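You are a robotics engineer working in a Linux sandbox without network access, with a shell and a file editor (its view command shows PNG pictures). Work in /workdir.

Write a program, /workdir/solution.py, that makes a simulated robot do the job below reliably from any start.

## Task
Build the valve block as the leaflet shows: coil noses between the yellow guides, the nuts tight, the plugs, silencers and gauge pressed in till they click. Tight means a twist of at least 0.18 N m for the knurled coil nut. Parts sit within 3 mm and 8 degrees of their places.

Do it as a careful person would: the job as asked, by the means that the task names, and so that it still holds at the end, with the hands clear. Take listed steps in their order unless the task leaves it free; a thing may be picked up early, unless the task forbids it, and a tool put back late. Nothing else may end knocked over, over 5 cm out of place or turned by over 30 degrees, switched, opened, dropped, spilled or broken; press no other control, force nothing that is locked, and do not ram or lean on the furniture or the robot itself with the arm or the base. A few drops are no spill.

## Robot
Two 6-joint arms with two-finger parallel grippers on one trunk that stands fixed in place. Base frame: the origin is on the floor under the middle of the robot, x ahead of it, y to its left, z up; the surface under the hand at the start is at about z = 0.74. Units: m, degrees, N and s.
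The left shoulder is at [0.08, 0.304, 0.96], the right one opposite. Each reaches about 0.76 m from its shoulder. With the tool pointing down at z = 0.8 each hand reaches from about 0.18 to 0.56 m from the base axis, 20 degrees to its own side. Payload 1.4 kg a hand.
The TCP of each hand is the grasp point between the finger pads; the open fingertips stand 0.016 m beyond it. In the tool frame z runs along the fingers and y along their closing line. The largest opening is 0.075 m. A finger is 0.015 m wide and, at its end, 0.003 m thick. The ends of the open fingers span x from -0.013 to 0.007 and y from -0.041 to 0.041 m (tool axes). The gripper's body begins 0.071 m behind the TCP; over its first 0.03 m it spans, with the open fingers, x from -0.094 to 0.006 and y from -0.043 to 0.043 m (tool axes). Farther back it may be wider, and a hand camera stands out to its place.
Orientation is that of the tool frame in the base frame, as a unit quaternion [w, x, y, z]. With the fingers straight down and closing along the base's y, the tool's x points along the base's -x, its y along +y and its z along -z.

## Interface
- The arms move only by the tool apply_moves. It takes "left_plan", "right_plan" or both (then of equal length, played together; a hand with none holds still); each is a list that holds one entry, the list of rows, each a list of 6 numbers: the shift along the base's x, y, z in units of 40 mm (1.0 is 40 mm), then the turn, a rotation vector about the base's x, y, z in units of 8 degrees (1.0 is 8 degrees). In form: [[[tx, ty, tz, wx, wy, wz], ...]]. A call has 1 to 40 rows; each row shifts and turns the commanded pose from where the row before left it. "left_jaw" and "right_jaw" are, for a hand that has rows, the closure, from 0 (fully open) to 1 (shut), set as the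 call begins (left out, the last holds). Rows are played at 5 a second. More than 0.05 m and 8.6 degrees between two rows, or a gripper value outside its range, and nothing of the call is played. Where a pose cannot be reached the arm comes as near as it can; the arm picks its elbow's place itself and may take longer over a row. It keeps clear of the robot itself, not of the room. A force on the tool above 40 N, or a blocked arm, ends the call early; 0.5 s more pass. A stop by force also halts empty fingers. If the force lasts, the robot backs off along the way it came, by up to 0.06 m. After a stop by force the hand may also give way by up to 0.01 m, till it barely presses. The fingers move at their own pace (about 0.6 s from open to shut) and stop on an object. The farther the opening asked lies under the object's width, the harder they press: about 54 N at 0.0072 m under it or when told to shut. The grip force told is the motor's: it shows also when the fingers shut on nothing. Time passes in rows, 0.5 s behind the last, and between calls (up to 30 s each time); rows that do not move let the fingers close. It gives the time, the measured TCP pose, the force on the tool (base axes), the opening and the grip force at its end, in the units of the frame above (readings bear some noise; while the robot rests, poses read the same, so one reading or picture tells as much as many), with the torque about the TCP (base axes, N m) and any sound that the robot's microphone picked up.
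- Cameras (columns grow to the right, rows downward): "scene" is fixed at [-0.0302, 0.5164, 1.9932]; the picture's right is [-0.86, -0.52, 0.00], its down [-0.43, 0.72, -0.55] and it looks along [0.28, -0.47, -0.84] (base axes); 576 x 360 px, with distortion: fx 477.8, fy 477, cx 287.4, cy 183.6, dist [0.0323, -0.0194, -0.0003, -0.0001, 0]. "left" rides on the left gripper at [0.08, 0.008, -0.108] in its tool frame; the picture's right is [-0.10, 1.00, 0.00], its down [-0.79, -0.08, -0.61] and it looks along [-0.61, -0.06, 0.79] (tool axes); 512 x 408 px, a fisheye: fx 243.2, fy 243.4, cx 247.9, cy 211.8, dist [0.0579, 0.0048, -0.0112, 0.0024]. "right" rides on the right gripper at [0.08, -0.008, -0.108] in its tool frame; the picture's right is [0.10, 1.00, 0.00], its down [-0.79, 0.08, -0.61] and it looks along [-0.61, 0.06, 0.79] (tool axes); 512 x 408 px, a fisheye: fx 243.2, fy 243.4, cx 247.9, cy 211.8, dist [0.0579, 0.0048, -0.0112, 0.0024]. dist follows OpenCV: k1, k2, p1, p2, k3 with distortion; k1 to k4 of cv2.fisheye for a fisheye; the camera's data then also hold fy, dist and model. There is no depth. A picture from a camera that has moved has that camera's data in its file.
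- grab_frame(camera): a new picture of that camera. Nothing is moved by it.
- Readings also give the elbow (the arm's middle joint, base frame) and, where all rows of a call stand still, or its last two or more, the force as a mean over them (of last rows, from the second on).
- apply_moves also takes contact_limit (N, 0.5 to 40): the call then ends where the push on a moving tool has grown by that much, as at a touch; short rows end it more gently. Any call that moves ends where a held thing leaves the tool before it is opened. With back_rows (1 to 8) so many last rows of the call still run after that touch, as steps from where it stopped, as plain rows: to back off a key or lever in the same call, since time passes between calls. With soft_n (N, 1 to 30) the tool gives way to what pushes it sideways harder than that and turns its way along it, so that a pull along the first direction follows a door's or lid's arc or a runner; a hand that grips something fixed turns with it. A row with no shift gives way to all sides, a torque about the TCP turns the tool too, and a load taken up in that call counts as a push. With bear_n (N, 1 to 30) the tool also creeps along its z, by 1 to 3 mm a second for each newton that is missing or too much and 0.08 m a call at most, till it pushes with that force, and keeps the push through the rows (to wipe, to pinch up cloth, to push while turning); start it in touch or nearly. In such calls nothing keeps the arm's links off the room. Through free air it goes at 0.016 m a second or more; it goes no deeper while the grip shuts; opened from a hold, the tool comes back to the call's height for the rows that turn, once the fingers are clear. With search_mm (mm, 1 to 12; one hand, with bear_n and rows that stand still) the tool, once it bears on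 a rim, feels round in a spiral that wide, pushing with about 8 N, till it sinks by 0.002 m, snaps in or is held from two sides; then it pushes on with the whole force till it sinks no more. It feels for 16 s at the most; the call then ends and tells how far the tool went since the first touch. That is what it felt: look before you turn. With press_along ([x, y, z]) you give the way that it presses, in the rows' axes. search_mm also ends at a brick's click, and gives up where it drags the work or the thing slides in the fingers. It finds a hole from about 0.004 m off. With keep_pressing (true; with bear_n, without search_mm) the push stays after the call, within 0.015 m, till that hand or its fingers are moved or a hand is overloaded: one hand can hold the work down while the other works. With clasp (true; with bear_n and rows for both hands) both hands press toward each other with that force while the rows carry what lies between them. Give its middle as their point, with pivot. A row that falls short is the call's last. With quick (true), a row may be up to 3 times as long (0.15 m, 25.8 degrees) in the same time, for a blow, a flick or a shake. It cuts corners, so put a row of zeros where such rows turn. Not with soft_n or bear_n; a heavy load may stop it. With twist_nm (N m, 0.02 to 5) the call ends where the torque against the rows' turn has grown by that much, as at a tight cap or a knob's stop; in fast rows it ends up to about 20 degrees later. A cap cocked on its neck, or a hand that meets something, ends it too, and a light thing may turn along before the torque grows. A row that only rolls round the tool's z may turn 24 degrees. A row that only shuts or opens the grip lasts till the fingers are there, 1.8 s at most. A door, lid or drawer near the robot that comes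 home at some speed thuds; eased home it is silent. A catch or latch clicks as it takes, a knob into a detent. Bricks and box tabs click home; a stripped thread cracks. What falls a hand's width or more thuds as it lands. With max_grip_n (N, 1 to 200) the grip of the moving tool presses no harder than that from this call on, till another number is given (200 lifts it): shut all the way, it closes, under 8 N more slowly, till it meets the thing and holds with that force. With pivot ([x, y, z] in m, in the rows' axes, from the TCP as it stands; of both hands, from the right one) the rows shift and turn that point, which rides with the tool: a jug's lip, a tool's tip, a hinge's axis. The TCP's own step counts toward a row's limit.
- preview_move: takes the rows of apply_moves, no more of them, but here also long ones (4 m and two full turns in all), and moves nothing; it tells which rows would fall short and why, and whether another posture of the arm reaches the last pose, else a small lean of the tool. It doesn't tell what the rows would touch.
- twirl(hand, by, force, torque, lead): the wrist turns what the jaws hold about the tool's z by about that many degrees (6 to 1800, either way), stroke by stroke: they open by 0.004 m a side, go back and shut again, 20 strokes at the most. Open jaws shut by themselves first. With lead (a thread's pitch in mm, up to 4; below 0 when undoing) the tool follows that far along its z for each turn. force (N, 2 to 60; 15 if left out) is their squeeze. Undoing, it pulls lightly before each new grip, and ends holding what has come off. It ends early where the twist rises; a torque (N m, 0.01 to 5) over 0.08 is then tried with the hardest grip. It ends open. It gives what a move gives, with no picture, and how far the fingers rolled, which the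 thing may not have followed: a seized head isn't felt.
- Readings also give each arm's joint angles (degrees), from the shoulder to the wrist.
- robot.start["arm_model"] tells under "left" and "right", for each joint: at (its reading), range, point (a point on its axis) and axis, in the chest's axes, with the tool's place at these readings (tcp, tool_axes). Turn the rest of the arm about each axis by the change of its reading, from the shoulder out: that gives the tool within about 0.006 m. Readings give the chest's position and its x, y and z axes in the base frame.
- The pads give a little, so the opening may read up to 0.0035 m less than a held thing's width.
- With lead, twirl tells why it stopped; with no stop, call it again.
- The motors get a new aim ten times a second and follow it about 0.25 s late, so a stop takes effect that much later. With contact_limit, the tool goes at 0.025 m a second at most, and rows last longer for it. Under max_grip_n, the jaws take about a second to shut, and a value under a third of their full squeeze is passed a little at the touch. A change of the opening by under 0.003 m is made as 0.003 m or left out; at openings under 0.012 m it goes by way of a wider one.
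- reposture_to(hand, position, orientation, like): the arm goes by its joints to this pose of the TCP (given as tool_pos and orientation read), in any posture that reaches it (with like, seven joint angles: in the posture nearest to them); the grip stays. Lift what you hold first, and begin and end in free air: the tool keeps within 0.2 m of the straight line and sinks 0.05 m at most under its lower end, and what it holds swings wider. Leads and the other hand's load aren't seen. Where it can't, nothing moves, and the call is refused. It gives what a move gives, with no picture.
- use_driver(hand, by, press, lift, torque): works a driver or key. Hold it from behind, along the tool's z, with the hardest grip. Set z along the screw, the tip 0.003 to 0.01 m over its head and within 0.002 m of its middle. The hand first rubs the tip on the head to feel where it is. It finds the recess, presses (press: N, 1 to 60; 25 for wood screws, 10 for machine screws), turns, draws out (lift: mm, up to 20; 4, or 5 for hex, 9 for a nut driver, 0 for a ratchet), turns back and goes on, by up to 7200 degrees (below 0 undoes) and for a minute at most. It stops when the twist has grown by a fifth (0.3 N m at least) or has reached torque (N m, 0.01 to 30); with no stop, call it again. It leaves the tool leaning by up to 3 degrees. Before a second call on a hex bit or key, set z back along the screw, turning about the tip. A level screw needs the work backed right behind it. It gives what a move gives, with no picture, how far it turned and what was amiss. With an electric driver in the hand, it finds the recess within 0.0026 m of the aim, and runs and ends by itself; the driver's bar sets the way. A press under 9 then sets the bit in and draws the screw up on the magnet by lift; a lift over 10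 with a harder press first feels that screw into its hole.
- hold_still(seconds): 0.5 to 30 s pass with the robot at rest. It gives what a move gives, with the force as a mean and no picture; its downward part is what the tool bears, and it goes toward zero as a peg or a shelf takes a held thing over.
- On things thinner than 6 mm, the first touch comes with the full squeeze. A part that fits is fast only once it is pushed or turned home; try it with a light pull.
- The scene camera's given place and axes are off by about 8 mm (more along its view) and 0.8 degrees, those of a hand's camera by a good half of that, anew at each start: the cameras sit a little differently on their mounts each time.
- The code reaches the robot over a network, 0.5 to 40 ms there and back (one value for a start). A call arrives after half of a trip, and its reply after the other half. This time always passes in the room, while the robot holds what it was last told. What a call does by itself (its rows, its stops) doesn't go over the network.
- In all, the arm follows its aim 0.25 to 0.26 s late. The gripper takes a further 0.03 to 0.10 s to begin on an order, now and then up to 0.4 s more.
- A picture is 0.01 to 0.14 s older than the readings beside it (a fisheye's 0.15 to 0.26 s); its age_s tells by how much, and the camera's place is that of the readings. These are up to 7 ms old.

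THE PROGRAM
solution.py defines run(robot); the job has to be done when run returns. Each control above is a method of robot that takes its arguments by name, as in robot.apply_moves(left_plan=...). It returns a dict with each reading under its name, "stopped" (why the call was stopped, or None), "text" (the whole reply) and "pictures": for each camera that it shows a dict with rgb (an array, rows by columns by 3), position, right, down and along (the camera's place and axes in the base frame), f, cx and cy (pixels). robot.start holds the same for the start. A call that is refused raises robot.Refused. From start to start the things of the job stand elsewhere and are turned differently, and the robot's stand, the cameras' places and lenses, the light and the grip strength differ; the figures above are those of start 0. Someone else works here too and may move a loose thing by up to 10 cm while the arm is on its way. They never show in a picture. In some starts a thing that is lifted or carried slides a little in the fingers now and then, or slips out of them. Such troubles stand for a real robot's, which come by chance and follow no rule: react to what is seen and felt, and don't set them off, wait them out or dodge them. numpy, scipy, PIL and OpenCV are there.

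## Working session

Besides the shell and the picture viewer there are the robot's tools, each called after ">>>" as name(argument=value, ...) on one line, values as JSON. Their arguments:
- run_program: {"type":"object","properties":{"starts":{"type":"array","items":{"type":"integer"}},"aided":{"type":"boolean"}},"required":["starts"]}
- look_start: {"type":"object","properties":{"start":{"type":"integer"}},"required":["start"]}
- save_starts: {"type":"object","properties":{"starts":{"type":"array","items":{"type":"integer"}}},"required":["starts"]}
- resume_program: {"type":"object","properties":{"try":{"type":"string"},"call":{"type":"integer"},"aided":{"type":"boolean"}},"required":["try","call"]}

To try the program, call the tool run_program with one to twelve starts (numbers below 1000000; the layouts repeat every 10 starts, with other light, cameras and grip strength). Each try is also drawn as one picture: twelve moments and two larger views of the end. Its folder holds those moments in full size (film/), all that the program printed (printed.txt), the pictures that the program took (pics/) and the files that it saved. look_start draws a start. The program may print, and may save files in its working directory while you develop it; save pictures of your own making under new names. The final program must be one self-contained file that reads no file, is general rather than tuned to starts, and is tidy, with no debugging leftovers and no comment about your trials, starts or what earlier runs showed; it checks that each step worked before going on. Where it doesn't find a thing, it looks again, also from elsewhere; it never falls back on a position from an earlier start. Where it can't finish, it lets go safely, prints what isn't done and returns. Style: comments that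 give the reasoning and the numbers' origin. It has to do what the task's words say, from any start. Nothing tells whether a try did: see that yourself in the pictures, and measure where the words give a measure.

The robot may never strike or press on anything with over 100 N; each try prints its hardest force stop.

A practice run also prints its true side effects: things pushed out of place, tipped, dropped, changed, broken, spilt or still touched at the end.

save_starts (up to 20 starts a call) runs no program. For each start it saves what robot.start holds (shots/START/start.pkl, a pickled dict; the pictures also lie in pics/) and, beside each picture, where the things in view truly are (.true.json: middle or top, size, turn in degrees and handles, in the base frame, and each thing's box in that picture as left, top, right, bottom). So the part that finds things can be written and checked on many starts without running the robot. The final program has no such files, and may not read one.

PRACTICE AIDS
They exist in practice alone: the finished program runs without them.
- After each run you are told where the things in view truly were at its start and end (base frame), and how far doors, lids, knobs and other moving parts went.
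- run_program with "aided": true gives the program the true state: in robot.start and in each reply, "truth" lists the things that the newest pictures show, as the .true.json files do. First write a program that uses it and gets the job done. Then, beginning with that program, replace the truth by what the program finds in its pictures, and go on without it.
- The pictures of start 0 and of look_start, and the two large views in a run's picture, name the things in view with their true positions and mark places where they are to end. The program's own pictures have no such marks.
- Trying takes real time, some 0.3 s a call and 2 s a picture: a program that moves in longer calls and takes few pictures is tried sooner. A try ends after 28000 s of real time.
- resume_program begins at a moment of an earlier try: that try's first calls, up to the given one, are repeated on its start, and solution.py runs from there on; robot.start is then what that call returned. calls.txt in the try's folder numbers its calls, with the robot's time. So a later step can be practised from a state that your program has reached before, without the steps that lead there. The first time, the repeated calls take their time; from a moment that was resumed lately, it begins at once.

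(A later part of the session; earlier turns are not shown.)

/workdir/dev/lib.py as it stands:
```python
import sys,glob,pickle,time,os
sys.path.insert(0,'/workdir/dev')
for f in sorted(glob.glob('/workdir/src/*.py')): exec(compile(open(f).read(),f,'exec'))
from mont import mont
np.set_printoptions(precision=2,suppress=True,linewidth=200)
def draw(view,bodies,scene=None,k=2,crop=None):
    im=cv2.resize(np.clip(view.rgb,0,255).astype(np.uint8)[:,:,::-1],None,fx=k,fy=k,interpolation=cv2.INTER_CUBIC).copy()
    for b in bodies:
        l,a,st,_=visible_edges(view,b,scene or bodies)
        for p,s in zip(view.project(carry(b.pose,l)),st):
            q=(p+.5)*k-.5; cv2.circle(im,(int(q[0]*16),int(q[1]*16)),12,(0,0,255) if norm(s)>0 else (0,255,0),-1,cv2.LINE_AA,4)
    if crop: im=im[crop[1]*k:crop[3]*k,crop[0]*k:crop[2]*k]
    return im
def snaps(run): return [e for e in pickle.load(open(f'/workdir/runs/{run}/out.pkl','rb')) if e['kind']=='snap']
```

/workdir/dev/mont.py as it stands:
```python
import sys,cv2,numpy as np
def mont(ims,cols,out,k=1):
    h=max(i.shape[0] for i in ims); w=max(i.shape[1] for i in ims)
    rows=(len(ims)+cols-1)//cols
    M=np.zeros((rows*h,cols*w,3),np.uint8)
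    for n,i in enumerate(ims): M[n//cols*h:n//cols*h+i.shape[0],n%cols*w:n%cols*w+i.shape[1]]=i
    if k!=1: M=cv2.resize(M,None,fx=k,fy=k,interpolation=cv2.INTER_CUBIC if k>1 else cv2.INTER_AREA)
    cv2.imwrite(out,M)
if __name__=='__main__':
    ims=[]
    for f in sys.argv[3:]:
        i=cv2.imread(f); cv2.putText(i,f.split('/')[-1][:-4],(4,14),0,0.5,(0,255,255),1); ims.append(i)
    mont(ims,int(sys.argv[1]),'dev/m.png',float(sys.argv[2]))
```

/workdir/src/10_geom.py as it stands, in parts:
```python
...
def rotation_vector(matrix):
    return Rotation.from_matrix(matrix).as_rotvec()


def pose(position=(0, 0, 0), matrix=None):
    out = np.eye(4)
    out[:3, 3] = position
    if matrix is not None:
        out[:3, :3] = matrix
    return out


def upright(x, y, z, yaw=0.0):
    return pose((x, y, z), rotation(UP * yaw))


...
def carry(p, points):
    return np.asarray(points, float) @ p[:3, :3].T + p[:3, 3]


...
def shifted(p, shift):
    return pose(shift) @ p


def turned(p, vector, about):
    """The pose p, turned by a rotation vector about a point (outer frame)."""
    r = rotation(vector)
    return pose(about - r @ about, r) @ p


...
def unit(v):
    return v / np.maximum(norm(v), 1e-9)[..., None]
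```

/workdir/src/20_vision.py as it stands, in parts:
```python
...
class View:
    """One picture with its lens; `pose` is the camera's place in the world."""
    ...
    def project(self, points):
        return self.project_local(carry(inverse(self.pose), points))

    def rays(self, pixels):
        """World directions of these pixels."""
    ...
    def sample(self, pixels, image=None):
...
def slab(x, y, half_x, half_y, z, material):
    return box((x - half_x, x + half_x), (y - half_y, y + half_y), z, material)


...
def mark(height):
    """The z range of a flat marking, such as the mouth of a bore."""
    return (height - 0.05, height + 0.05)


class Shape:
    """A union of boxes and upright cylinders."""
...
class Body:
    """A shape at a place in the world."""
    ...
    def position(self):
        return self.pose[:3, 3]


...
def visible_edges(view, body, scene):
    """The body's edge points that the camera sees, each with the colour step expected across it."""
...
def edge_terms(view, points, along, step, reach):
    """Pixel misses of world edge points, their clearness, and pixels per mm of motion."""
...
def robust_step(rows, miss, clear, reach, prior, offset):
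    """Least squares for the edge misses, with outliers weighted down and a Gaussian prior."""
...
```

View /workdir/dev/m.png

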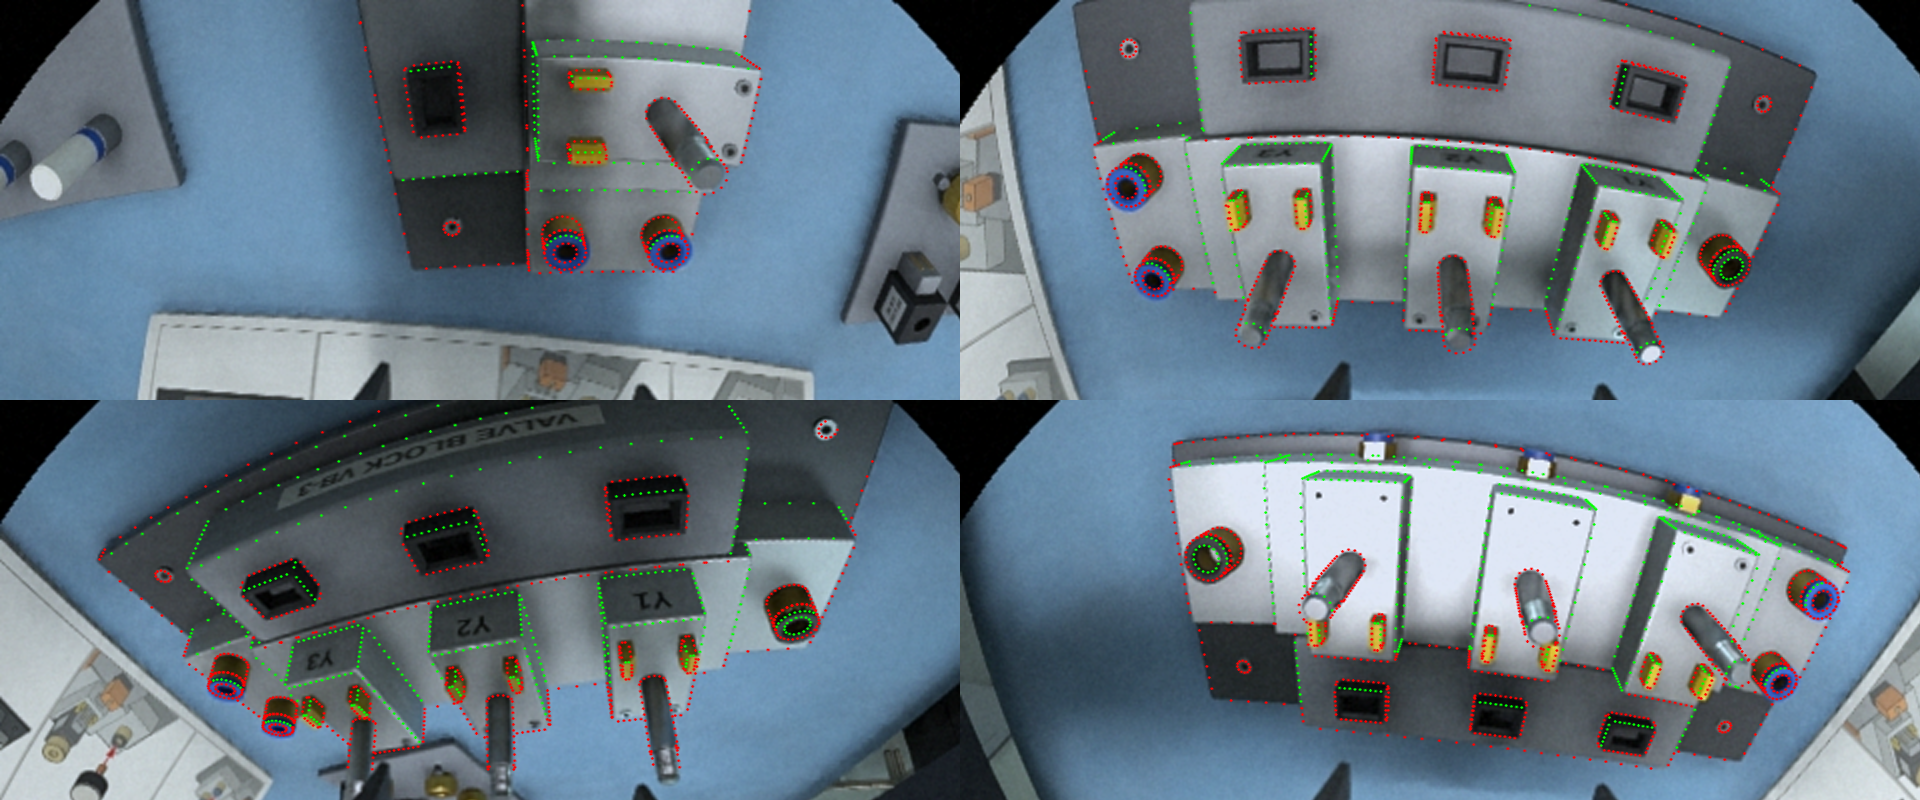

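```bash
cd /workdir; cat > dev/models.py <<'E'
MP=dict(px=150,py0=-66,py1=66,pz=10,scx=128,scy=-44,scr=3.5,scz=11,bx=121,by1=3,by2=44,bz=44,br=8,br2=8,bzr=40,bh=4.5,gx=-121,gy=23,gz=43.5,gr=9,gzr=40,gh=5.5,p=59,sty=27.5,sr=5,sz1=90,sr2=4.,st=102,sy=-38.4,sz=47,shx=11,shy=8,six=8,siy=5,vx=16,vy0=-8,vy1=55,vz=62,tx=88,ty=-58,ty1=-11.5,tz=40,mx=96,my0=-10.5,my1=58,mz=40,ex=141,ez=30,gdx=10.6,gdy=5.4,gdz=70,gdw=1.5,gdl=5,vsx=10,vsy=48,vsr=1.5)
def manifold(d):
    g=type('g',(),d)
    S=[box((-g.px,g.px),(g.py0,g.py1),(0,g.pz),'plate'),box((-g.tx,g.tx),(g.ty,g.ty1),(g.pz,g.tz),'grey'),box((-g.mx,g.mx),(g.my0,g.my1),(g.pz,g.mz),'alu'),box((-g.ex,g.ex),(g.my0,g.my1),(g.pz,g.ez),'alu')]
    for x in(-g.scx,g.scx): S+=[rod(x,g.scy,g.scr,mark(g.scz),'alu')]
    for y in(g.by1,g.by2): S+=[rod(g.bx,y,g.br2,(g.ez,g.bzr),'brass'),rod(g.bx,y,g.br,(g.bzr,g.bz),'blue'),rod(g.bx,y,g.bh,mark(g.bz),'hole')]
    S+=[rod(g.gx,g.gy,g.gr,(g.ez,g.gzr),'brass'),rod(g.gx,g.gy,g.gr,(g.gzr,g.gz),'black'),rod(g.gx,g.gy,g.gh,mark(g.gz),'hole')]
    for x in(-g.p,0,g.p):
        S+=[box((x-g.vx,x+g.vx),(g.vy0,g.vy1),(g.mz,g.vz),'alu'),rod(x,g.sty,g.sr,(g.vz,g.sz1),'steel'),rod(x,g.sty,g.sr2,(g.sz1,g.st),'steel')]
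        for s in(-1,1):
            S+=[slab(x+s*g.gdx,g.gdy,g.gdw,g.gdl,(g.vz,g.gdz),'yellow'),slab(x+s*(g.shx+g.six)/2,g.sy,(g.shx-g.six)/2,g.shy,(g.tz,g.sz),'black'),slab(x,g.sy+s*(g.shy+g.siy)/2,g.shx,(g.shy-g.siy)/2,(g.tz,g.sz),'black'),rod(x+s*g.vsx,g.vsy,g.vsr,mark(g.vz+.3),'hole')]
    return S
def reshape(shape,solids):
    n=Shape(solids); return n
def bundle(items,builders,par,fixed,iters=(3,2.5,2,2,1.5,1.5,1.5),lens=False,verbose=True):
    """items: list of (view, {body: spread}, scene, cam_spread); builders: name->fn(par)"""
    K=[k for k in par if k not in fixed]; par0=dict(par)
    def arr(p): 
        out={}
        for n,f in builders.items():
            S=f(p); lo=np.array([s[1] for s in S],float); hi=np.array([s[2] for s in S],float); out[n]=((lo+hi)/2,(hi-lo)/2)
        return out
    for reach in iters:
        shapes={n:Shape(f(par)) for n,f in builders.items()}; A=arr(par); D=[]
        for k in K:
            B=arr({**par,k:par[k]+0.01}); D.append({n:((B[n][0]-A[n][0])*100,(B[n][1]-A[n][1])*100) for n in A})
        H=np.eye(len(K)+3)*0.05; g=np.zeros(len(K)+3); allm=[]
        if not lens: H[-3:,-3:]=np.eye(3)*1e9
        for v,free,scene,cs in items:
            for b in scene: b.shape=shapes.get(b.name,b.shape)
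            fit(v,scene,free,cs,(reach,reach))
            rows=[];ms=[];cs_=[]; nb=len(free)
            for j,b in enumerate(free):
                l,a,st,so=visible_edges(v,b,scene); R=b.pose[:3,:3]; P=carry(b.pose,l)
                m,c,G=edge_terms(v,P,a@R.T,st,reach); row=np.zeros((len(m),len(K)+3+6+6*nb))
                if b.name in builders:
                    pl=(l-b.shape.middle[so])/b.shape.half[so]
                    for i in range(len(K)): row[:,i]=((D[i][b.name][0][so]+pl*D[i][b.name][1][so])*(G@R)).sum(1)
                px=v.project(P); ac=unit(v.project(P+.5*a@R.T)-px)@np.array([[0,1.],[-1,0]]); n0=len(K)
                row[:,n0]=((px-v.centre)*ac).sum(1)/243; row[:,n0+1:n0+3]=ac
                row[:,n0+3:n0+9]=-np.c_[G,np.cross(P-v.pose[:3,3],G)]; row[:,n0+9+6*j:n0+15+6*j]=np.c_[G@R,np.cross(l,G@R)]
                rows.append(row);ms.append(m);cs_.append(c)
            R_=np.vstack(rows);m=np.concatenate(ms);c=np.concatenate(cs_); w=c/(1+(m/(0.5*reach))**2)**2; allm.append(m[c>.3])
            h=R_.T@(R_*w[:,None]); gg=R_.T@(w*m); n=len(K)+3
            sp=np.concatenate([cs,*free.values()]); hh=h[n:,n:]+np.diag(1/np.maximum(sp,1e-6)**2)
            H+=h[:n,:n]-h[:n,n:]@np.linalg.solve(hh,h[n:,:n]); g+=gg[:n]-h[:n,n:]@np.linalg.solve(hh,gg[n:])
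        d=np.linalg.solve(H,g)
        for k,x in zip(K,d): par[k]+=np.clip(1.4*x,-1,1)
        for v,*_ in items: v.focal=v.focal+d[-3]; v.centre=v.centre+d[-2:]
        if verbose: print(reach,np.median(np.abs(np.concatenate(allm))).round(3),items[0][0].focal,items[0][0].centre)
    print(', '.join(f'{k}={par[k]:.2f}' for k in par))
E
cat > dev/t2.py <<'E'
exec(open('dev/lib.py').read()); exec(open('dev/models.py').read())
L=snaps('005_start10'); M=Body('m',Shape(manifold(MP)),upright(448,-192,740,7*DEG)); P=pickle.load(open('dev/P10.pkl','rb'))
items=[]
for i in range(23):
    v=View(L[i]['pic']); v.free[185:]=False; v.pose=P[i]; items.append((v,{M:np.zeros(6)},[M],np.r_[[5]*3,[2*DEG]*3]))
bundle(items,{'m':manifold},MP,['px','py0','pz'],(3,3,2.5,2.5,2,2,2,1.5,1.5,1.5),lens=False,verbose=False)
pickle.dump((MP,[it[0].pose for it in items]),open('dev/MP.pkl','wb'))
mont([draw(items[i][0],[M],k=4,crop=c) for i,c in((3,(180,0,400,150)),(10,(40,0,260,190)),(13,(220,0,440,190)),(18,(90,0,310,160)))],2,'dev/m.png')
bundle(items,{'m':manifold},MP,['px','py0','pz'],(2,2,2,1.5,1.5,1.5),lens=True)
E
python3 dev/t2.py
```

```text
px=150.00, py0=-66.00, py1=65.98, pz=10.00, scx=125.15, scy=-43.10, scr=4.05, scz=13.13, bx=118.35, by1=3.09, by2=43.18, bz=46.22, br=8.60, br2=8.50, bzr=45.77, bh=3.84, gx=-118.12, gy=22.00, gz=47.05, gr=9.48, gzr=44.34, gh=6.04, p=58.12, sty=26.20, sr=4.69, sz1=87.39, sr2=4.17, st=101.35, sy=-37.99, sz=49.28, shx=10.31, shy=7.31, six=7.31, siy=4.27, vx=15.67, vy0=-8.29, vy1=53.53, vz=62.71, tx=86.88, ty=-57.12, ty1=-10.74, tz=41.05, mx=94.40, my0=-10.56, my1=56.53, mz=40.71, ex=137.54, ez=32.48, gdx=10.20, gdy=4.62, gdz=71.31, gdw=2.25, gdl=4.83, vsx=9.97, vsy=49.03, vsr=1.33
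2 0.262 [243.21 243.41] [247.22 212.07]
2 0.267 [243.24 243.44] [246.91 212.18]
2 0.268 [243.27 243.47] [246.79 212.25]
1.5 0.267 [243.29 243.49] [246.72 212.35]
1.5 0.265 [243.29 243.49] [246.71 212.4 ]
1.5 0.264 [243.3 243.5] [246.7  212.45]
px=150.00, py0=-66.00, py1=66.02, pz=10.00, scx=125.17, scy=-43.09, scr=4.05, scz=13.11, bx=118.37, by1=3.14, by2=43.24, bz=46.21, br=8.61, br2=8.50, bzr=45.76, bh=3.85, gx=-118.14, gy=22.04, gz=47.02, gr=9.48, gzr=44.31, gh=6.06, p=58.13, sty=26.23, sr=4.69, sz1=84.51, sr2=4.31, st=101.40, sy=-37.97, sz=49.35, shx=10.31, shy=7.31, six=7.30, siy=4.27, vx=15.67, vy0=-8.26, vy1=53.59, vz=62.76, tx=86.89, ty=-57.13, ty1=-10.72, tz=41.12, mx=94.41, my0=-10.54, my1=56.56, mz=40.75, ex=137.56, ez=32.45, gdx=10.20, gdy=4.67, gdz=71.37, gdw=2.25, gdl=4.83, vsx=9.97, vsy=49.07, vsr=1.32
```

View /workdir/dev/m.png

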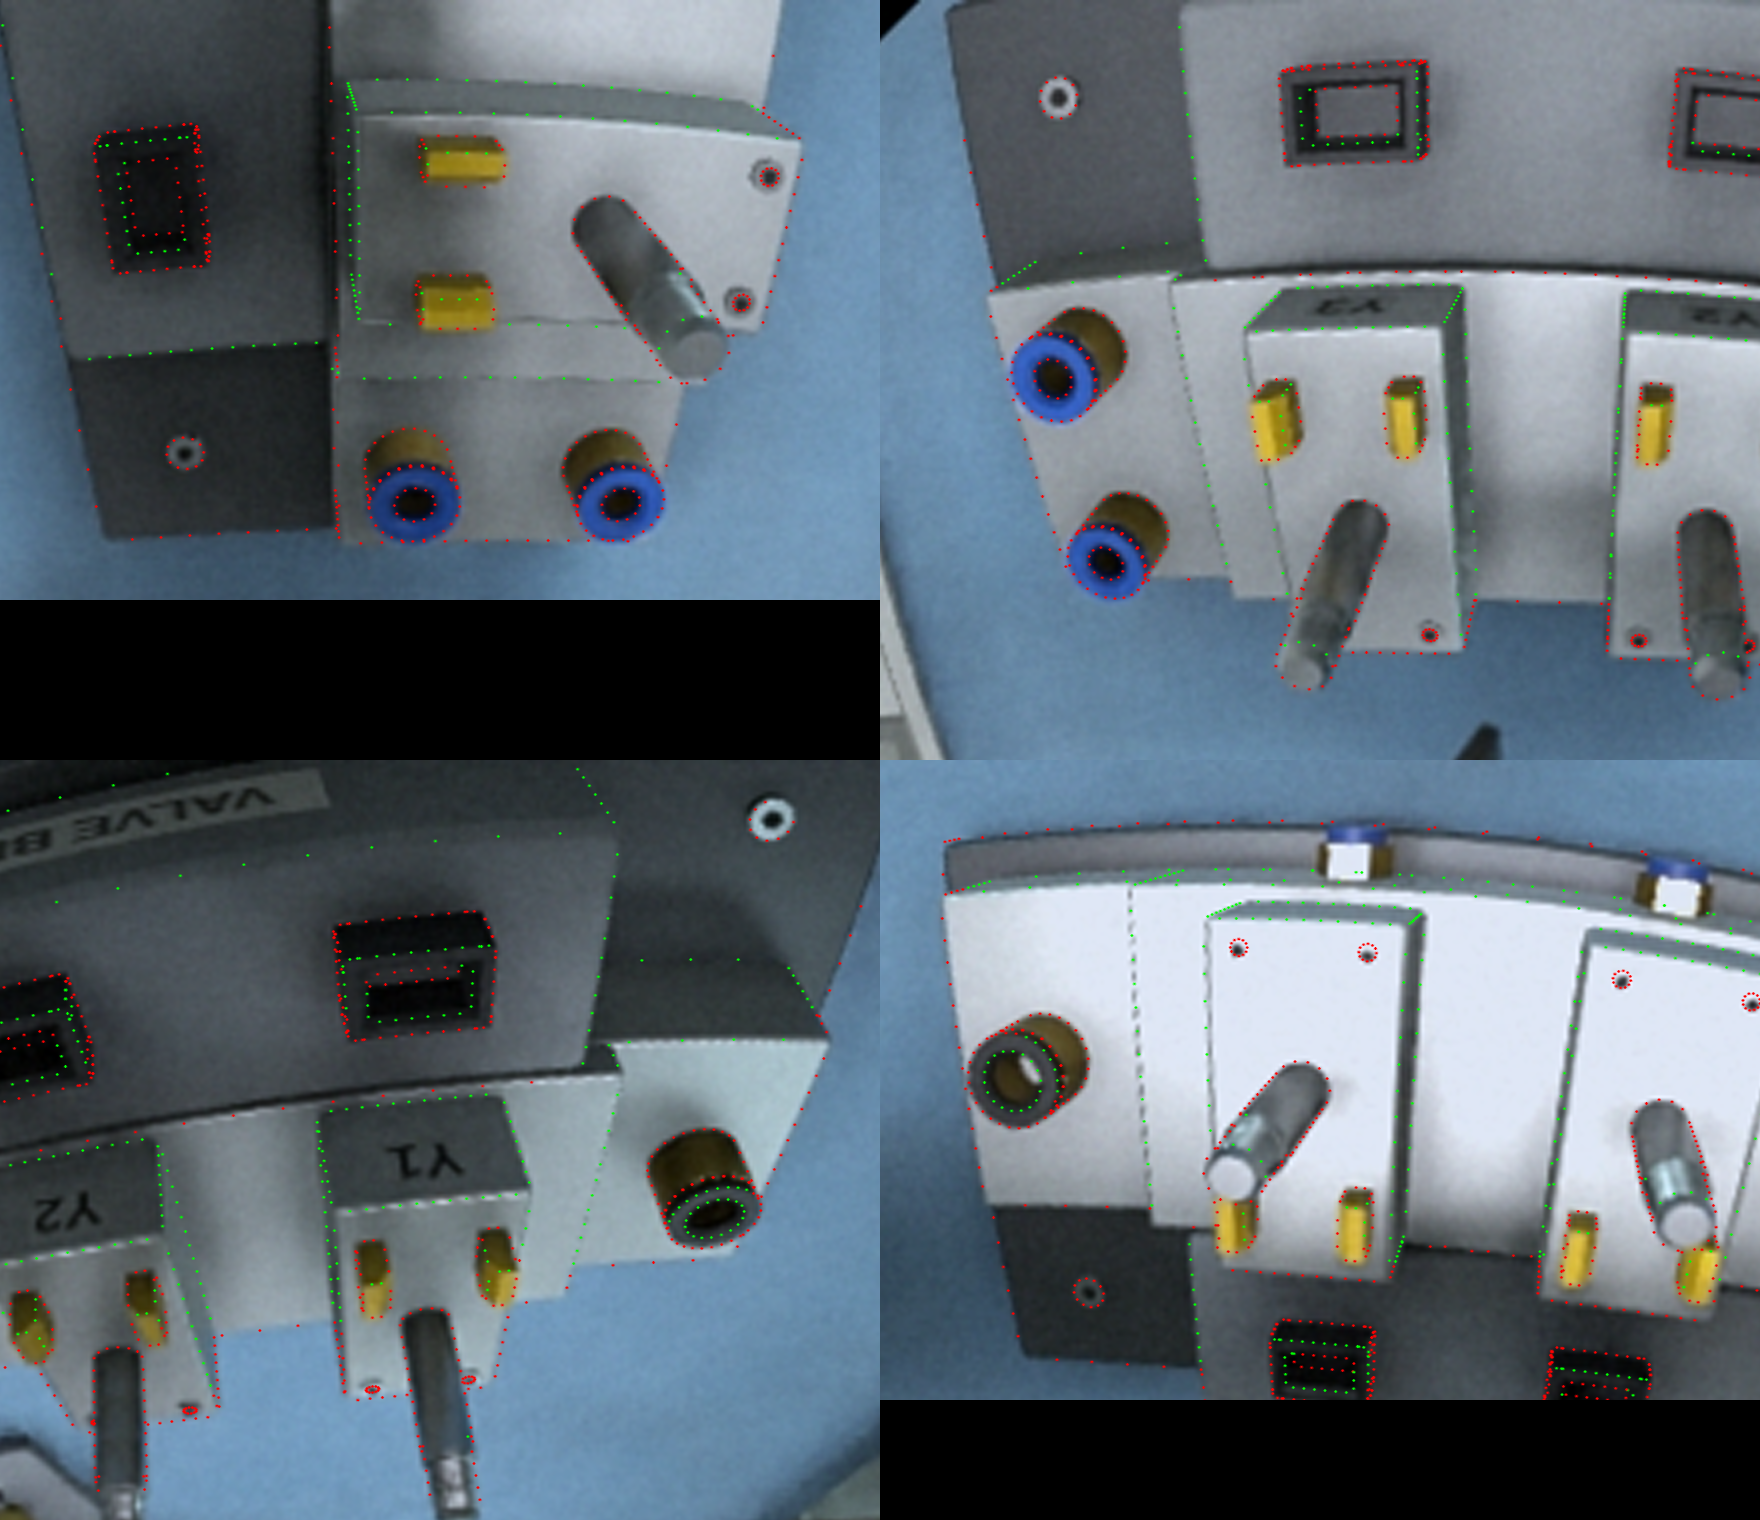

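```bash
cd /workdir; cat >> dev/models.py <<'E'
PP=dict(hx=88,hy=64,hz=10,ny=-37,nhx=10.3,nhy=7.3,nix=7.3,niy=4.3,nz=18,sny=29.5,snr=7.5,snz=23.5,gnr=9,gnz=23.5,
 px=11,py=8,pz0=9,pz=27,pfx=7,pfy=4,lr=3,lz=28, sr=7.5,sz=46,sz0=14,sz1=19,sbr=7.5,ssr=3.7, gr=20,gz=42,gz0=24,gdr=18.5,gsr=5.7,
 cx=12,cy0=-15,cy1=15,cz=30,chr=5.3,cnx=7,cny=-27,cnz0=1,cnz=22,cly=9,clz0=8,clz1=24, nr=13,nh=16,nhr=4.5)
def G(d): return type('g',(),d)
def fholder(d):
    g=G(d); S=[slab(0,0,g.hx,g.hy,(0,g.hz),'grey')]
    for x in(-60,0,60):
        for s in(-1,1): S+=[slab(x+s*(g.nhx+g.nix)/2,g.ny,(g.nhx-g.nix)/2,g.nhy,(g.hz,g.nz),'grey'),slab(x,g.ny+s*(g.nhy+g.niy)/2,g.nhx,(g.nhy-g.niy)/2,(g.hz,g.nz),'grey')]
        S+=[rod(x,g.sny,g.snr if x<1 else g.gnr,(g.hz,g.snz if x<1 else g.gnz),'grey')]
    return S
def sholder(d):
    g=G(d); return [slab(0,0,g.hx,g.hy,(0,g.hz),'grey')]
def plug(d):
    g=G(d); return [slab(0,0,g.px,g.py,(g.pz0,g.pz),'orange'),slab(0,0,g.pfx,g.pfy,(0,g.pz0),'black'),rod(0,0,g.lr,mark(g.lz),'lamp')]
def silencer(d):
    g=G(d); return [rod(0,0,g.sr,(g.sz1,g.sz),'white'),rod(0,0,g.sbr,(g.sz0,g.sz1),'blue'),rod(0,0,g.ssr,(0,g.sz0),'blue')]
def gauge(d):
    g=G(d); return [rod(0,0,g.gr,(g.gz0,g.gz),'black'),rod(0,0,g.gdr,mark(g.gz),'white'),rod(0,0,g.gsr,(0,g.gz0),'brass')]
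def coil(d):
    g=G(d); return [box((-g.cx,g.cx),(g.cy0,g.cy1),(0,g.cz),'black'),box((-g.cnx,g.cnx),(g.cny,g.cy0),(g.cnz0,g.cnz),'grey'),rod(0,0,g.chr,mark(g.cz),'hole')]+[box(mark(s*g.cx),(-g.cly,g.cly),(g.clz0,g.clz1),'white') for s in(-1,1)]
def nut(d):
    g=G(d); return [rod(0,0,g.nr,(0,g.nh),'yellow'),rod(0,0,g.nhr,mark(g.nh),'hole')]
BLD=dict(fholder=fholder,sholder=sholder,plug=plug,silencer=silencer,gauge=gauge,coil=coil,nut=nut)
NM={'fittings holder':'fholder','solenoid holder':'sholder','indicator plug':'plug','silencer':'silencer','pressure gauge':'gauge','solenoid coil':'coil','knurled coil nut':'nut'}
def truth_bodies(things,shapes):
    out=[]
    for t in things:
        if t['name'] not in NM: continue
        n=NM[t['name']]; p=upright(t['centre'][0]*1e3,t['centre'][1]*1e3,740 if 'holder' in n else 750,t['yaw']*DEG)
        if n=='coil': p=p@pose((0,6,0))
        out.append(Body(n,shapes[n],p))
    return out
E
cat > dev/t3.py <<'E'
exec(open('dev/lib.py').read()); exec(open('dev/models.py').read()); import json
L=snaps('005_start10'); shapes={n:Shape(f(PP)) for n,f in BLD.items()}
things=json.load(open('shots/0/pics/000_scene.true.json'))['things']; items=[]
for i in range(23,42):
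    B=truth_bodies(things,shapes); B=[b for b in B if (b.position[1]<-200)==(i<33)]
    v=View(L[i]['pic']); v.free[183:]=False; v0=v.pose.copy()
    best=None
    for dr in ([.5,3.4,-2.2],) if i<33 else [(a,b,c) for a in(-2,0,2) for b in (0,2,4) for c in(-2,2)]:
        v.pose=shifted(turned(v0,np.array(dr)*DEG,v0[:3,3]),[1.5,-5.5,3.5] if i<33 else [0,0,0])
        sh,fo,inf=fit(v,B,{b:np.zeros(6) for b in B},np.r_[[5]*3,[2*DEG]*3],(16,12,10,8,6,4,2.5,2))
        if best is None or sum(fo.values())>best[0]: best=(sum(fo.values()),v.pose.copy())
    v.pose=best[1]
    free={b:np.zeros(6) if 'holder' in b.name else np.array([1,1,0,0,0,.05]) for b in B if not(b.name=='nut' and b.position[1]<30)}
    sh,fo,inf=fit(v,B,free,np.r_[[5]*3,[2*DEG]*3],(4,3,2,2))
    print(i,v.pose[:3,3]-v0[:3,3],rotation_vector(v.pose[:3,:3]@v0[:3,:3].T)/DEG,[round(float(x),2) for x in sh.values()])
    items.append((v,free,B,np.r_[[5]*3,[2*DEG]*3]))
bundle(items,BLD,PP,['hx','hy','hz'],(3,3,2.5,2.5,2,2,2,1.5,1.5,1.5),verbose=False)
pickle.dump(PP,open('dev/PP.pkl','wb'))
mont([draw(items[i-23][0],items[i-23][2],k=3,crop=c) for i,c in((25,(110,0,420,190)),(27,(70,0,380,190)),(34,(60,20,370,210)),(38,(70,20,380,210)))],2,'dev/m.png')
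E
python3 dev/t3.py
```

```text
23 [ 1.26 -0.95  4.04] [ 2.68  2.47 -2.17] [0.78, 0.71, 0.74, 0.69, 0.74, 0.78, 0.67]
24 [-0.95 -1.31  3.61] [ 2.61  1.63 -1.53] [0.67, 0.73, 0.63, 0.0, 0.0, 0.0, 0.6]
25 [-1.3  -2.73  2.07] [ 2.66  2.43 -2.05] [0.58, 0.73, 0.65, 0.7, 0.73, 0.83, 0.51]
26 [-0.9   1.09 -0.35] [ 2.82  2.62 -1.15] [0.65, 0.6, 0.72, 0.89, 0.94, 0.73, 0.62]
27 [-1.15 -3.01 -0.93] [ 3.28  2.89 -0.85] [0.5, 0.53, 0.64, 0.88, 0.89, 0.65, 0.45]
28 [ 3.26 -5.25  8.06] [ 2.07  5.04 -2.63] [0.07, 0.06, 0.15, 0.1, 0.08, 0.02, 0.1]
29 [-6.08 -0.12 -2.49] [-4.2   0.59 -1.59] [0.14, 0.1, 0.0, 0.1, 0.02, 0.0, 0.18]
30 [-0.39 -2.02 -3.36] [ 2.28  1.96 -1.26] [0.76, 0.6, 0.5, 0.81, 0.66, 0.81, 0.43]
31 [ 2.91 -8.46  4.92] [-0.01  4.   -1.83] [0.26, 0.08, 0.14, 0.0, 0.0, 0.11, 0.21]
32 [-5.6  -2.2   0.47] [2.91 1.8  0.24] [0.64, 0.72, 0.81, 0.86, 0.87, 0.0, 0.58]
33 [-2.64 12.69  7.  ] [ 0.92 -0.28 -1.35] [0.82, 0.74, 0.74, 0.88, 0.73, 0.57]
34 [-7.55  8.06  9.24] [ 1.2   2.13 -1.17] [0.64, 0.66, 0.69, 0.68, 0.7, 0.72]
35 [-12.17   7.6    5.24] [ 1.46  1.11 -1.42] [0.76, 0.7, 0.67, 0.81, 0.65, 0.61]
36 [-11.25  10.39   2.78] [ 1.71  1.24 -0.87] [0.73, 0.7, 0.8, 0.57, 0.67, 0.59]
37 [ 7.56 10.9   8.55] [ 1.3   0.31 -1.7 ] [0.71, 0.63, 0.0, 0.67, 0.4, 0.59]
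38 [ 6.49 11.91  3.3 ] [ 0.63 -0.73 -0.67] [0.63, 0.71, 0.0, 0.62, 0.52, 0.72]
39 [-3.37 13.78  2.9 ] [ 1.58 -0.39 -0.99] [0.77, 0.8, 0.64, 0.79, 0.57, 0.68]
40 [3.9  3.9  9.84] [ 4.21  1.52 -0.62] [0.71, 0.29, 0.0, 0.72, 0.54, 0.67]
41 [-10.72  -5.02  11.8 ] [ 1.1   2.28 -1.08] [0.0, 0.0, 0.79, 0.0, 0.65, 0.56]
hx=88.00, hy=64.00, hz=10.00, ny=-35.91, nhx=11.00, nhy=7.96, nix=8.18, niy=5.13, nz=17.77, sny=30.44, snr=8.33, snz=24.44, gnr=9.26, gnz=24.46, px=10.51, py=7.68, pz0=8.03, pz=26.79, pfx=7.18, pfy=4.25, lr=2.96, lz=28.41, sr=7.80, sz=44.79, sz0=14.16, sz1=19.18, sbr=7.89, ssr=3.70, gr=19.68, gz=42.59, gz0=24.11, gdr=18.03, gsr=6.45, cx=12.04, cy0=-15.31, cy1=14.69, cz=29.32, chr=4.94, cnx=6.94, cny=-27.46, cnz0=-1.06, cnz=21.40, cly=10.41, clz0=6.76, clz1=23.88, nr=12.99, nh=14.70, nhr=4.39
```

View /workdir/dev/m.png

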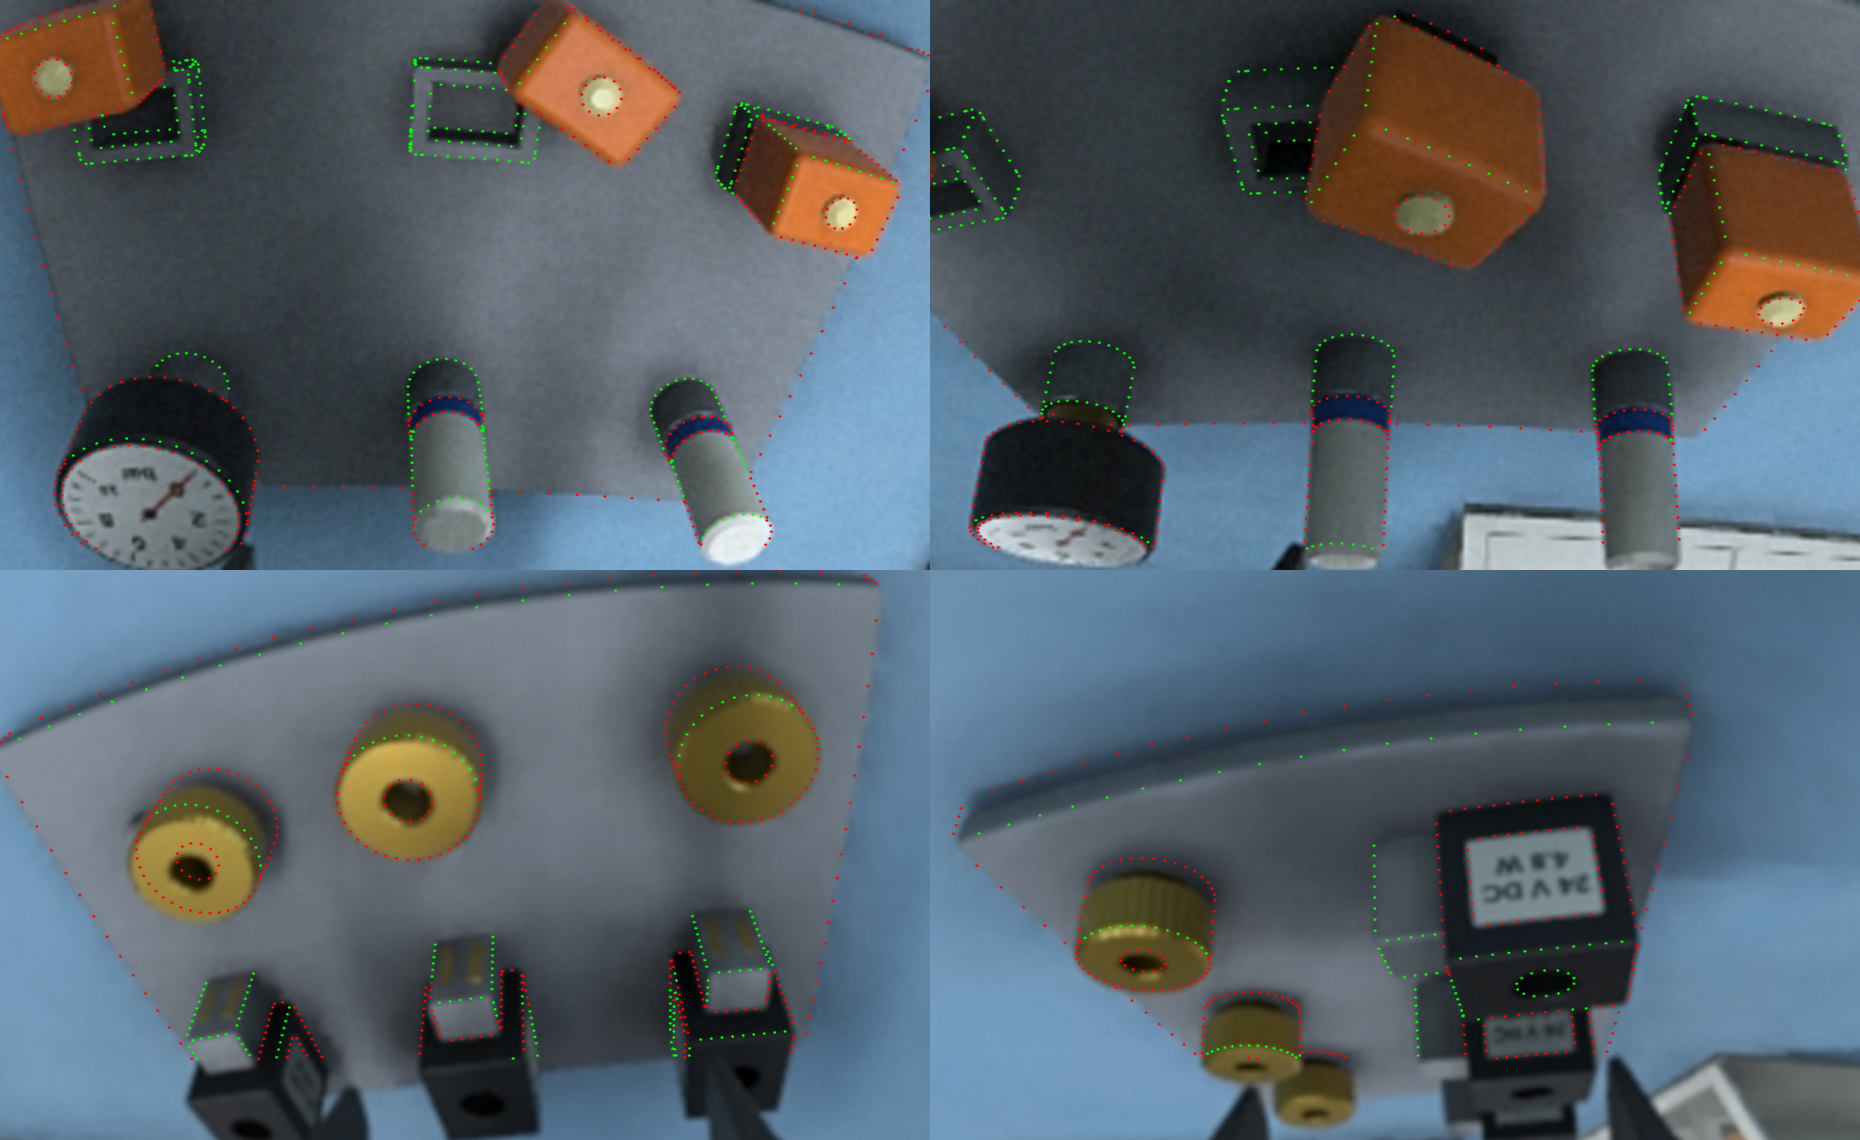

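```bash
cd /workdir; python3 - <<'E'
s=open('dev/models.py').read()
s=s.replace("nr=13,nh=16,","hz0=4,nz0=3,nr0=8,nr=13,nh=16,").replace("(0,g.hz),'grey')","(g.hz0,g.hz),'grey')").replace("[rod(0,0,g.nr,(0,g.nh),'yellow'),","[rod(0,0,g.nr,(g.nz0,g.nh),'yellow'),rod(0,0,g.nr0,(0,g.nz0),'yellow'),")
open('dev/models.py','w').write(s)
s=open('dev/t3.py').read()
s=s.replace("    items.append(","    if i not in(28,29,31,40): items.append(").replace("    print(i,","    0 and print(i,").replace("['hx','hy','hz']","['hx','hy','hz','cnz0']")
s=s[:s.index('mont(')]
open('dev/t3.py','w').write(s)
E
python3 dev/t3.py
cat > dev/fing1.py <<'E'
exec(open('dev/lib.py').read())
from scipy.optimize import least_squares
def mount(side):
    s=1 if side=='right' else -1
    r=unit(np.array([.0985*s,.995,0]));a=np.array([-.608,.06*s,.792]);a=unit(a-r*(a@r)); return pose((80,-8*s,-107.5),np.c_[r,np.cross(a,r),a])
V=dict(tip=[5.8,2.2,15.5],kink=[6,7,-12.6],sh=[7.8,23.2,-54.8],base=[7.9,22.8,-63],in0=[-6.3,0.5,15],in1=[-45,4,-55],
 r0=[8,10,-63],r1=[8,-44,-63],r2=[7,-45,-70],b0=[6,-30,-71],b1=[6,40,-71],lo=[-30,22.8,-63])
import copy
data=[]
for s in range(20):
    st=pickle.load(open(f'shots/{s}/start.pkl','rb'))
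    for side in('left','right'): data.append(((s,side),side,st['pictures'][side],75.))
for s in(0,10,20,30):
    for e in pickle.load(open(f'runs/004_start{s}/out.pkl','rb'))[4:10]: data.append(((s,'right'),'right',e['pictures']['right'],e['read']['right_width']*1e3))
def segs(V,w,side):
    """(p,q,sign): sign*across points from dark to light"""
    m=np.array([1,1 if side=='right' else -1,1]); out=[]
    for f in(1,-1):
        P={k:(np.array(v)+[0,w/2,0])*[1,f,1]*m for k,v in V.items()}; sg=f*m[1]
        out+=[(P['tip'],P['kink'],sg,6),(P['kink'],P['sh'],sg,10),(P['sh'],P['base'],sg,3)]
        if w>30: out+=[(P['in1']*.85+P['in0']*.15,P['in0'],sg,12)]
        if f==-1 and w>70: out+=[(P['r1'],P['r0'],sg,8),(P['r2'],P['r1'],sg,2)]
    if w>70: out+=[(np.array([V['b0'][0],12,V['b0'][2]])*m,np.array([V['b0'][0],38,V['b0'][2]])*m,m[1],6)]
    return out
def samples(V,w,side):
    P=[];T=[]
    for p,q,sg,n in segs(V,w,side):
        t=(np.arange(n)+.6)/(n+.2); P.append(p+t[:,None]*(q-p)); T.append(np.tile(unit(q-p)*sg,(n,1)))
    return np.vstack(P),np.vstack(T)
if __name__=='__main__':
    ims=[]
    for k in (21,43+4):
        key,side,pic,w=data[k]; v=View(pic); v.pose=shifted(mount(side),[0,-5.8,0]); P,T=samples(V,w,side); px=v.project(P); ac=unit(v.project(P+.5*T)-px)@np.array([[0,1.],[-1,0]])
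        im=cv2.resize(pic['rgb'][:,:,::-1],None,fx=2,fy=2)
        for p,a in zip(px,ac): cv2.line(im,tuple((2*p+.5).astype(int)),tuple((2*p+8*a).astype(int)),(0,0,255)); cv2.circle(im,tuple((2*p+.5).astype(int)),2,(0,255,0),-1)
        ims.append(im[340:760,100:900])
    mont(ims,2,'dev/m.png')
E
python3 dev/fing1.py
```

```text
hx=88.00, hy=64.00, hz=10.00, ny=-35.82, nhx=11.00, nhy=7.96, nix=8.21, niy=5.12, nz=17.75, sny=30.46, snr=8.31, snz=24.57, gnr=9.24, gnz=24.42, px=10.49, py=7.67, pz0=8.06, pz=26.80, pfx=7.18, pfy=4.21, lr=2.97, lz=28.40, sr=7.79, sz=44.97, sz0=14.41, sz1=19.43, sbr=7.92, ssr=3.70, gr=19.69, gz=42.51, gz0=24.07, gdr=18.03, gsr=6.51, cx=11.96, cy0=-15.38, cy1=14.73, cz=29.51, chr=4.95, cnx=6.93, cny=-27.79, cnz0=1.00, cnz=21.78, cly=10.47, clz0=6.85, clz1=23.97, hz0=1.56, nz0=5.24, nr0=6.12, nr=12.76, nh=16.39, nhr=4.27
```

View /workdir/dev/m.png

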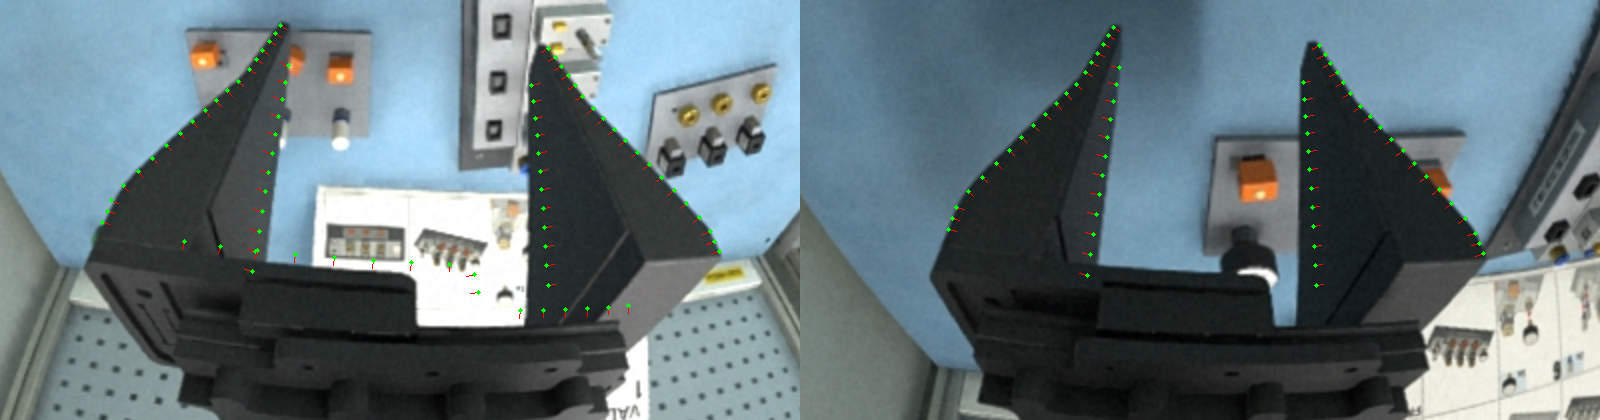

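```bash
cd /workdir; cat > dev/fing2.py <<'E'
__name__='x'
exec(open('dev/fing1.py').read())
v=View(data[46][2]); v.pose=shifted(mount('right'),[0,-5.8,0])
def bp(u,x=8):
    r=v.rays(np.array([u]))[0]; e=v.pose[:3,3]; return e+r*(x-e[0])/r[0]
print([bp(u) for u in((186,303),(250,307),(258,315),(258,330),(262,333),(308,333))],bp((313,320),-40),bp((183,295),-40),bp((314,230),-12),bp((193,210),-12))
V=dict(tip=[5.8,2.2,15.5],kink=[6,7,-12.6],sh=[7.8,23.2,-54.8],base=[7.9,22.8,-63],in0=[-6.3,0.5,15],in1=[-45,1,-45],
 r0=bp((190,303))*[1,-1,1]-[0,37.5,0],r1=bp((247,307))*[1,-1,1]-[0,37.5,0],e0=bp((258,316))*[1,-1,1]-[0,37.5,0],e1=bp((258.5,329))*[1,-1,1]-[0,37.5,0],b0=bp((266,333)),b1=bp((302,333)))
def segs(V,w,side):
    m=np.array([1,1 if side=='right' else -1,1]); out=[]
    for f in(1,-1):
        P={k:(np.array(v)+[0,w/2,0])*[1,f,1]*m for k,v in V.items()}; sg=-f*m[1]
        out+=[(P['tip'],P['kink'],sg,8),(P['kink'],P['sh'],sg,10),(P['sh'],P['base'],sg,3)]
        if w>30: out+=[(P['in1']*.85+P['in0']*.15,P['in0'],sg,12)]
        if f==-1 and w>70: out+=[(P['r1'],P['r0'],sg,8),(P['e1'],P['e0'],sg,4)]
    if w>70: out+=[(np.array(V['b0'])*m,np.array(V['b1'])*m,-m[1],6)]
    return out
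views=[(key,side,View(pic),w) for key,side,pic,w in data]
M={}
g=np.arange(-8,8.1,1.5); grid=np.stack(np.meshgrid(g,g,g),-1).reshape(-1,3)
for key,side,v,w in views:
    if key in M: continue
    v.pose=mount(side); P,T=samples(V,w,side); px=v.project(P); ac=unit(v.project(P+.5*T)-px)@np.array([[0,1.],[-1,0]])
    px=v.project(P[None]-grid[:,None]); lum=np.log(v.image[...,0]+10)
    sc=np.clip(v.sample(px+2.5*ac,lum)-v.sample(px-2.5*ac,lum),-.2,.5).mean(1); M[key]=np.r_[grid[sc.argmax()],0,0,0]
keys=list(M); K=list(V); x=np.concatenate([np.ravel([V[k] for k in K])]+[M[k] for k in keys]); x0=x.copy(); nv=3*len(K)
def campose(side,m): return shifted(turned(mount(side),m[3:],mount(side)[:3,3]),m[:3])
for reach in(6,5,4,3,2.5,2,2,2,1.5,1.5,1.5):
    V=dict(zip(K,x[:nv].reshape(-1,3))); rows=[];ms=[];cs=[]
    for key,side,v,w in views:
        j=nv+6*keys.index(key); v.pose=campose(side,x[j:j+6]); P,T=samples(V,w,side)
        m,c,G=edge_terms(v,P,T,np.tile([80,0,0],(len(P),1)),reach); row=np.zeros((len(m),len(x)))
        row[:,j:j+6]=-np.c_[G,np.cross(P-v.pose[:3,3],G)]
        for i in range(nv):
            y=x[:nv].copy(); y[i]+=.1; row[:,i]=((samples(dict(zip(K,y.reshape(-1,3))),w,side)[0]-P)*G).sum(1)*10
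        rows.append(row);ms.append(m);cs.append(c)
    prior=np.diag(1/np.r_[[6.]*nv,np.tile([3,3,3,.008,.008,.008],len(keys))]**2); prior[2,2]=100
    off=x.copy(); off[:nv]-=x0[:nv]
    ch,inf=robust_step(np.vstack(rows),np.concatenate(ms),np.concatenate(cs)*4,reach,prior,off); x+=ch
print(np.median(np.abs(np.concatenate(ms))))
for k,p in zip(K,x[:nv].reshape(-1,3)): print(k,p)
m=x[nv:].reshape(-1,6)*[1,1,1,57.3,57.3,57.3]; print(m[:8]); print(m[0:40:2].mean(0),m[1:40:2].mean(0),m.std(0),np.abs(m).max(0))
print([round(float(np.mean(np.abs(a)<.7)),2) for a in ms])
pickle.dump((dict(zip(K,x[:nv].reshape(-1,3))),dict(zip(keys,x[nv:].reshape(-1,6)))),open('dev/hand.pkl','wb'))
ims=[]
for k in (0,47,49,51):
    key,side,v,w=views[k]; P,T=samples(V,w,side); im=cv2.resize(data[k][2]['rgb'][:,:,::-1],None,fx=2,fy=2)
    for p in v.project(P): cv2.circle(im,tuple(((2*p+.5)*16).astype(int)),16,(0,0,255),-1,cv2.LINE_AA,4)
    ims.append(im[340:740,100:900])
mont(ims,2,'dev/m.png')
E
python3 dev/fing2.py
```

```text
[array([  8.  , -27.28, -65.77]), array([  8.  ,  -5.97, -65.45]), array([  8.  ,  -3.36, -68.37]), array([  8.  ,  -3.5 , -73.79]), array([  8.  ,  -2.27, -74.8 ]), array([  8.  ,  12.69, -74.79])] [-40.    34.5  -45.07] [-40.   -38.83 -32.92] [-12.    35.41  -0.51] [-12.   -38.59   9.83]
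0.1034719003056232
tip [ 7.38  2.73 15.5 ]
kink [  7.4    7.51 -11.66]
sh [  7.87  24.48 -53.9 ]
base [  9.97  22.57 -62.22]
in0 [-4.98 -0.46 13.19]
in1 [-52.25   2.36 -38.28]
r0 [  9.21 -12.91 -64.69]
r1 [  9.38 -31.11 -64.82]
e0 [  5.51 -35.   -70.16]
e1 [  7.45 -34.83 -73.77]
b0 [  1.96  -1.84 -71.12]
b1 [  1.01   9.33 -70.64]
[[-2.15  4.9   6.8   0.41  0.36 -0.18]
 [ 0.65 -0.46  6.09 -0.33 -0.   -0.02]
 [ 5.23 -0.65 -1.7  -0.04  0.4  -0.27]
 [ 2.14  3.12 -0.81 -0.26  0.02  0.21]
 [ 2.64  2.03  4.77 -0.85 -0.1   0.03]
 [-3.37  1.54  1.59 -0.06 -0.24  0.36]
 [ 2.99  2.02 -4.47 -0.36  0.33 -0.11]
 [-3.12 -3.22  4.33  0.19 -0.05 -0.02]]
[ 0.87 -0.25  0.33 -0.1  -0.03 -0.07] [-0.86  0.5  -0.43 -0.11  0.01 -0.06] [3.42 2.84 3.86 0.32 0.24 0.24] [8.91 5.77 9.67 0.87 0.6  0.69]
[0.75, 0.95, 0.92, 0.92, 0.83, 0.95, 0.94, 0.95, 0.9, 0.95, 0.92, 0.93, 0.9, 0.88, 0.92, 0.94, 0.88, 0.9, 0.92, 0.94, 0.76, 0.93, 0.96, 0.94, 0.86, 0.9, 0.94, 0.94, 0.95, 0.94, 0.92, 0.93, 0.9, 0.93, 0.94, 0.93, 0.92, 0.93, 0.94, 0.9, 0.93, 0.94, 0.89, 0.88, 0.88, 0.07, 0.94, 0.89, 0.92, 0.9, 0.9, 0.07, 0.94, 0.94, 0.89, 0.88, 0.88, 0.05, 0.95, 0.91, 0.88, 0.86, 0.9, 0.12]
```

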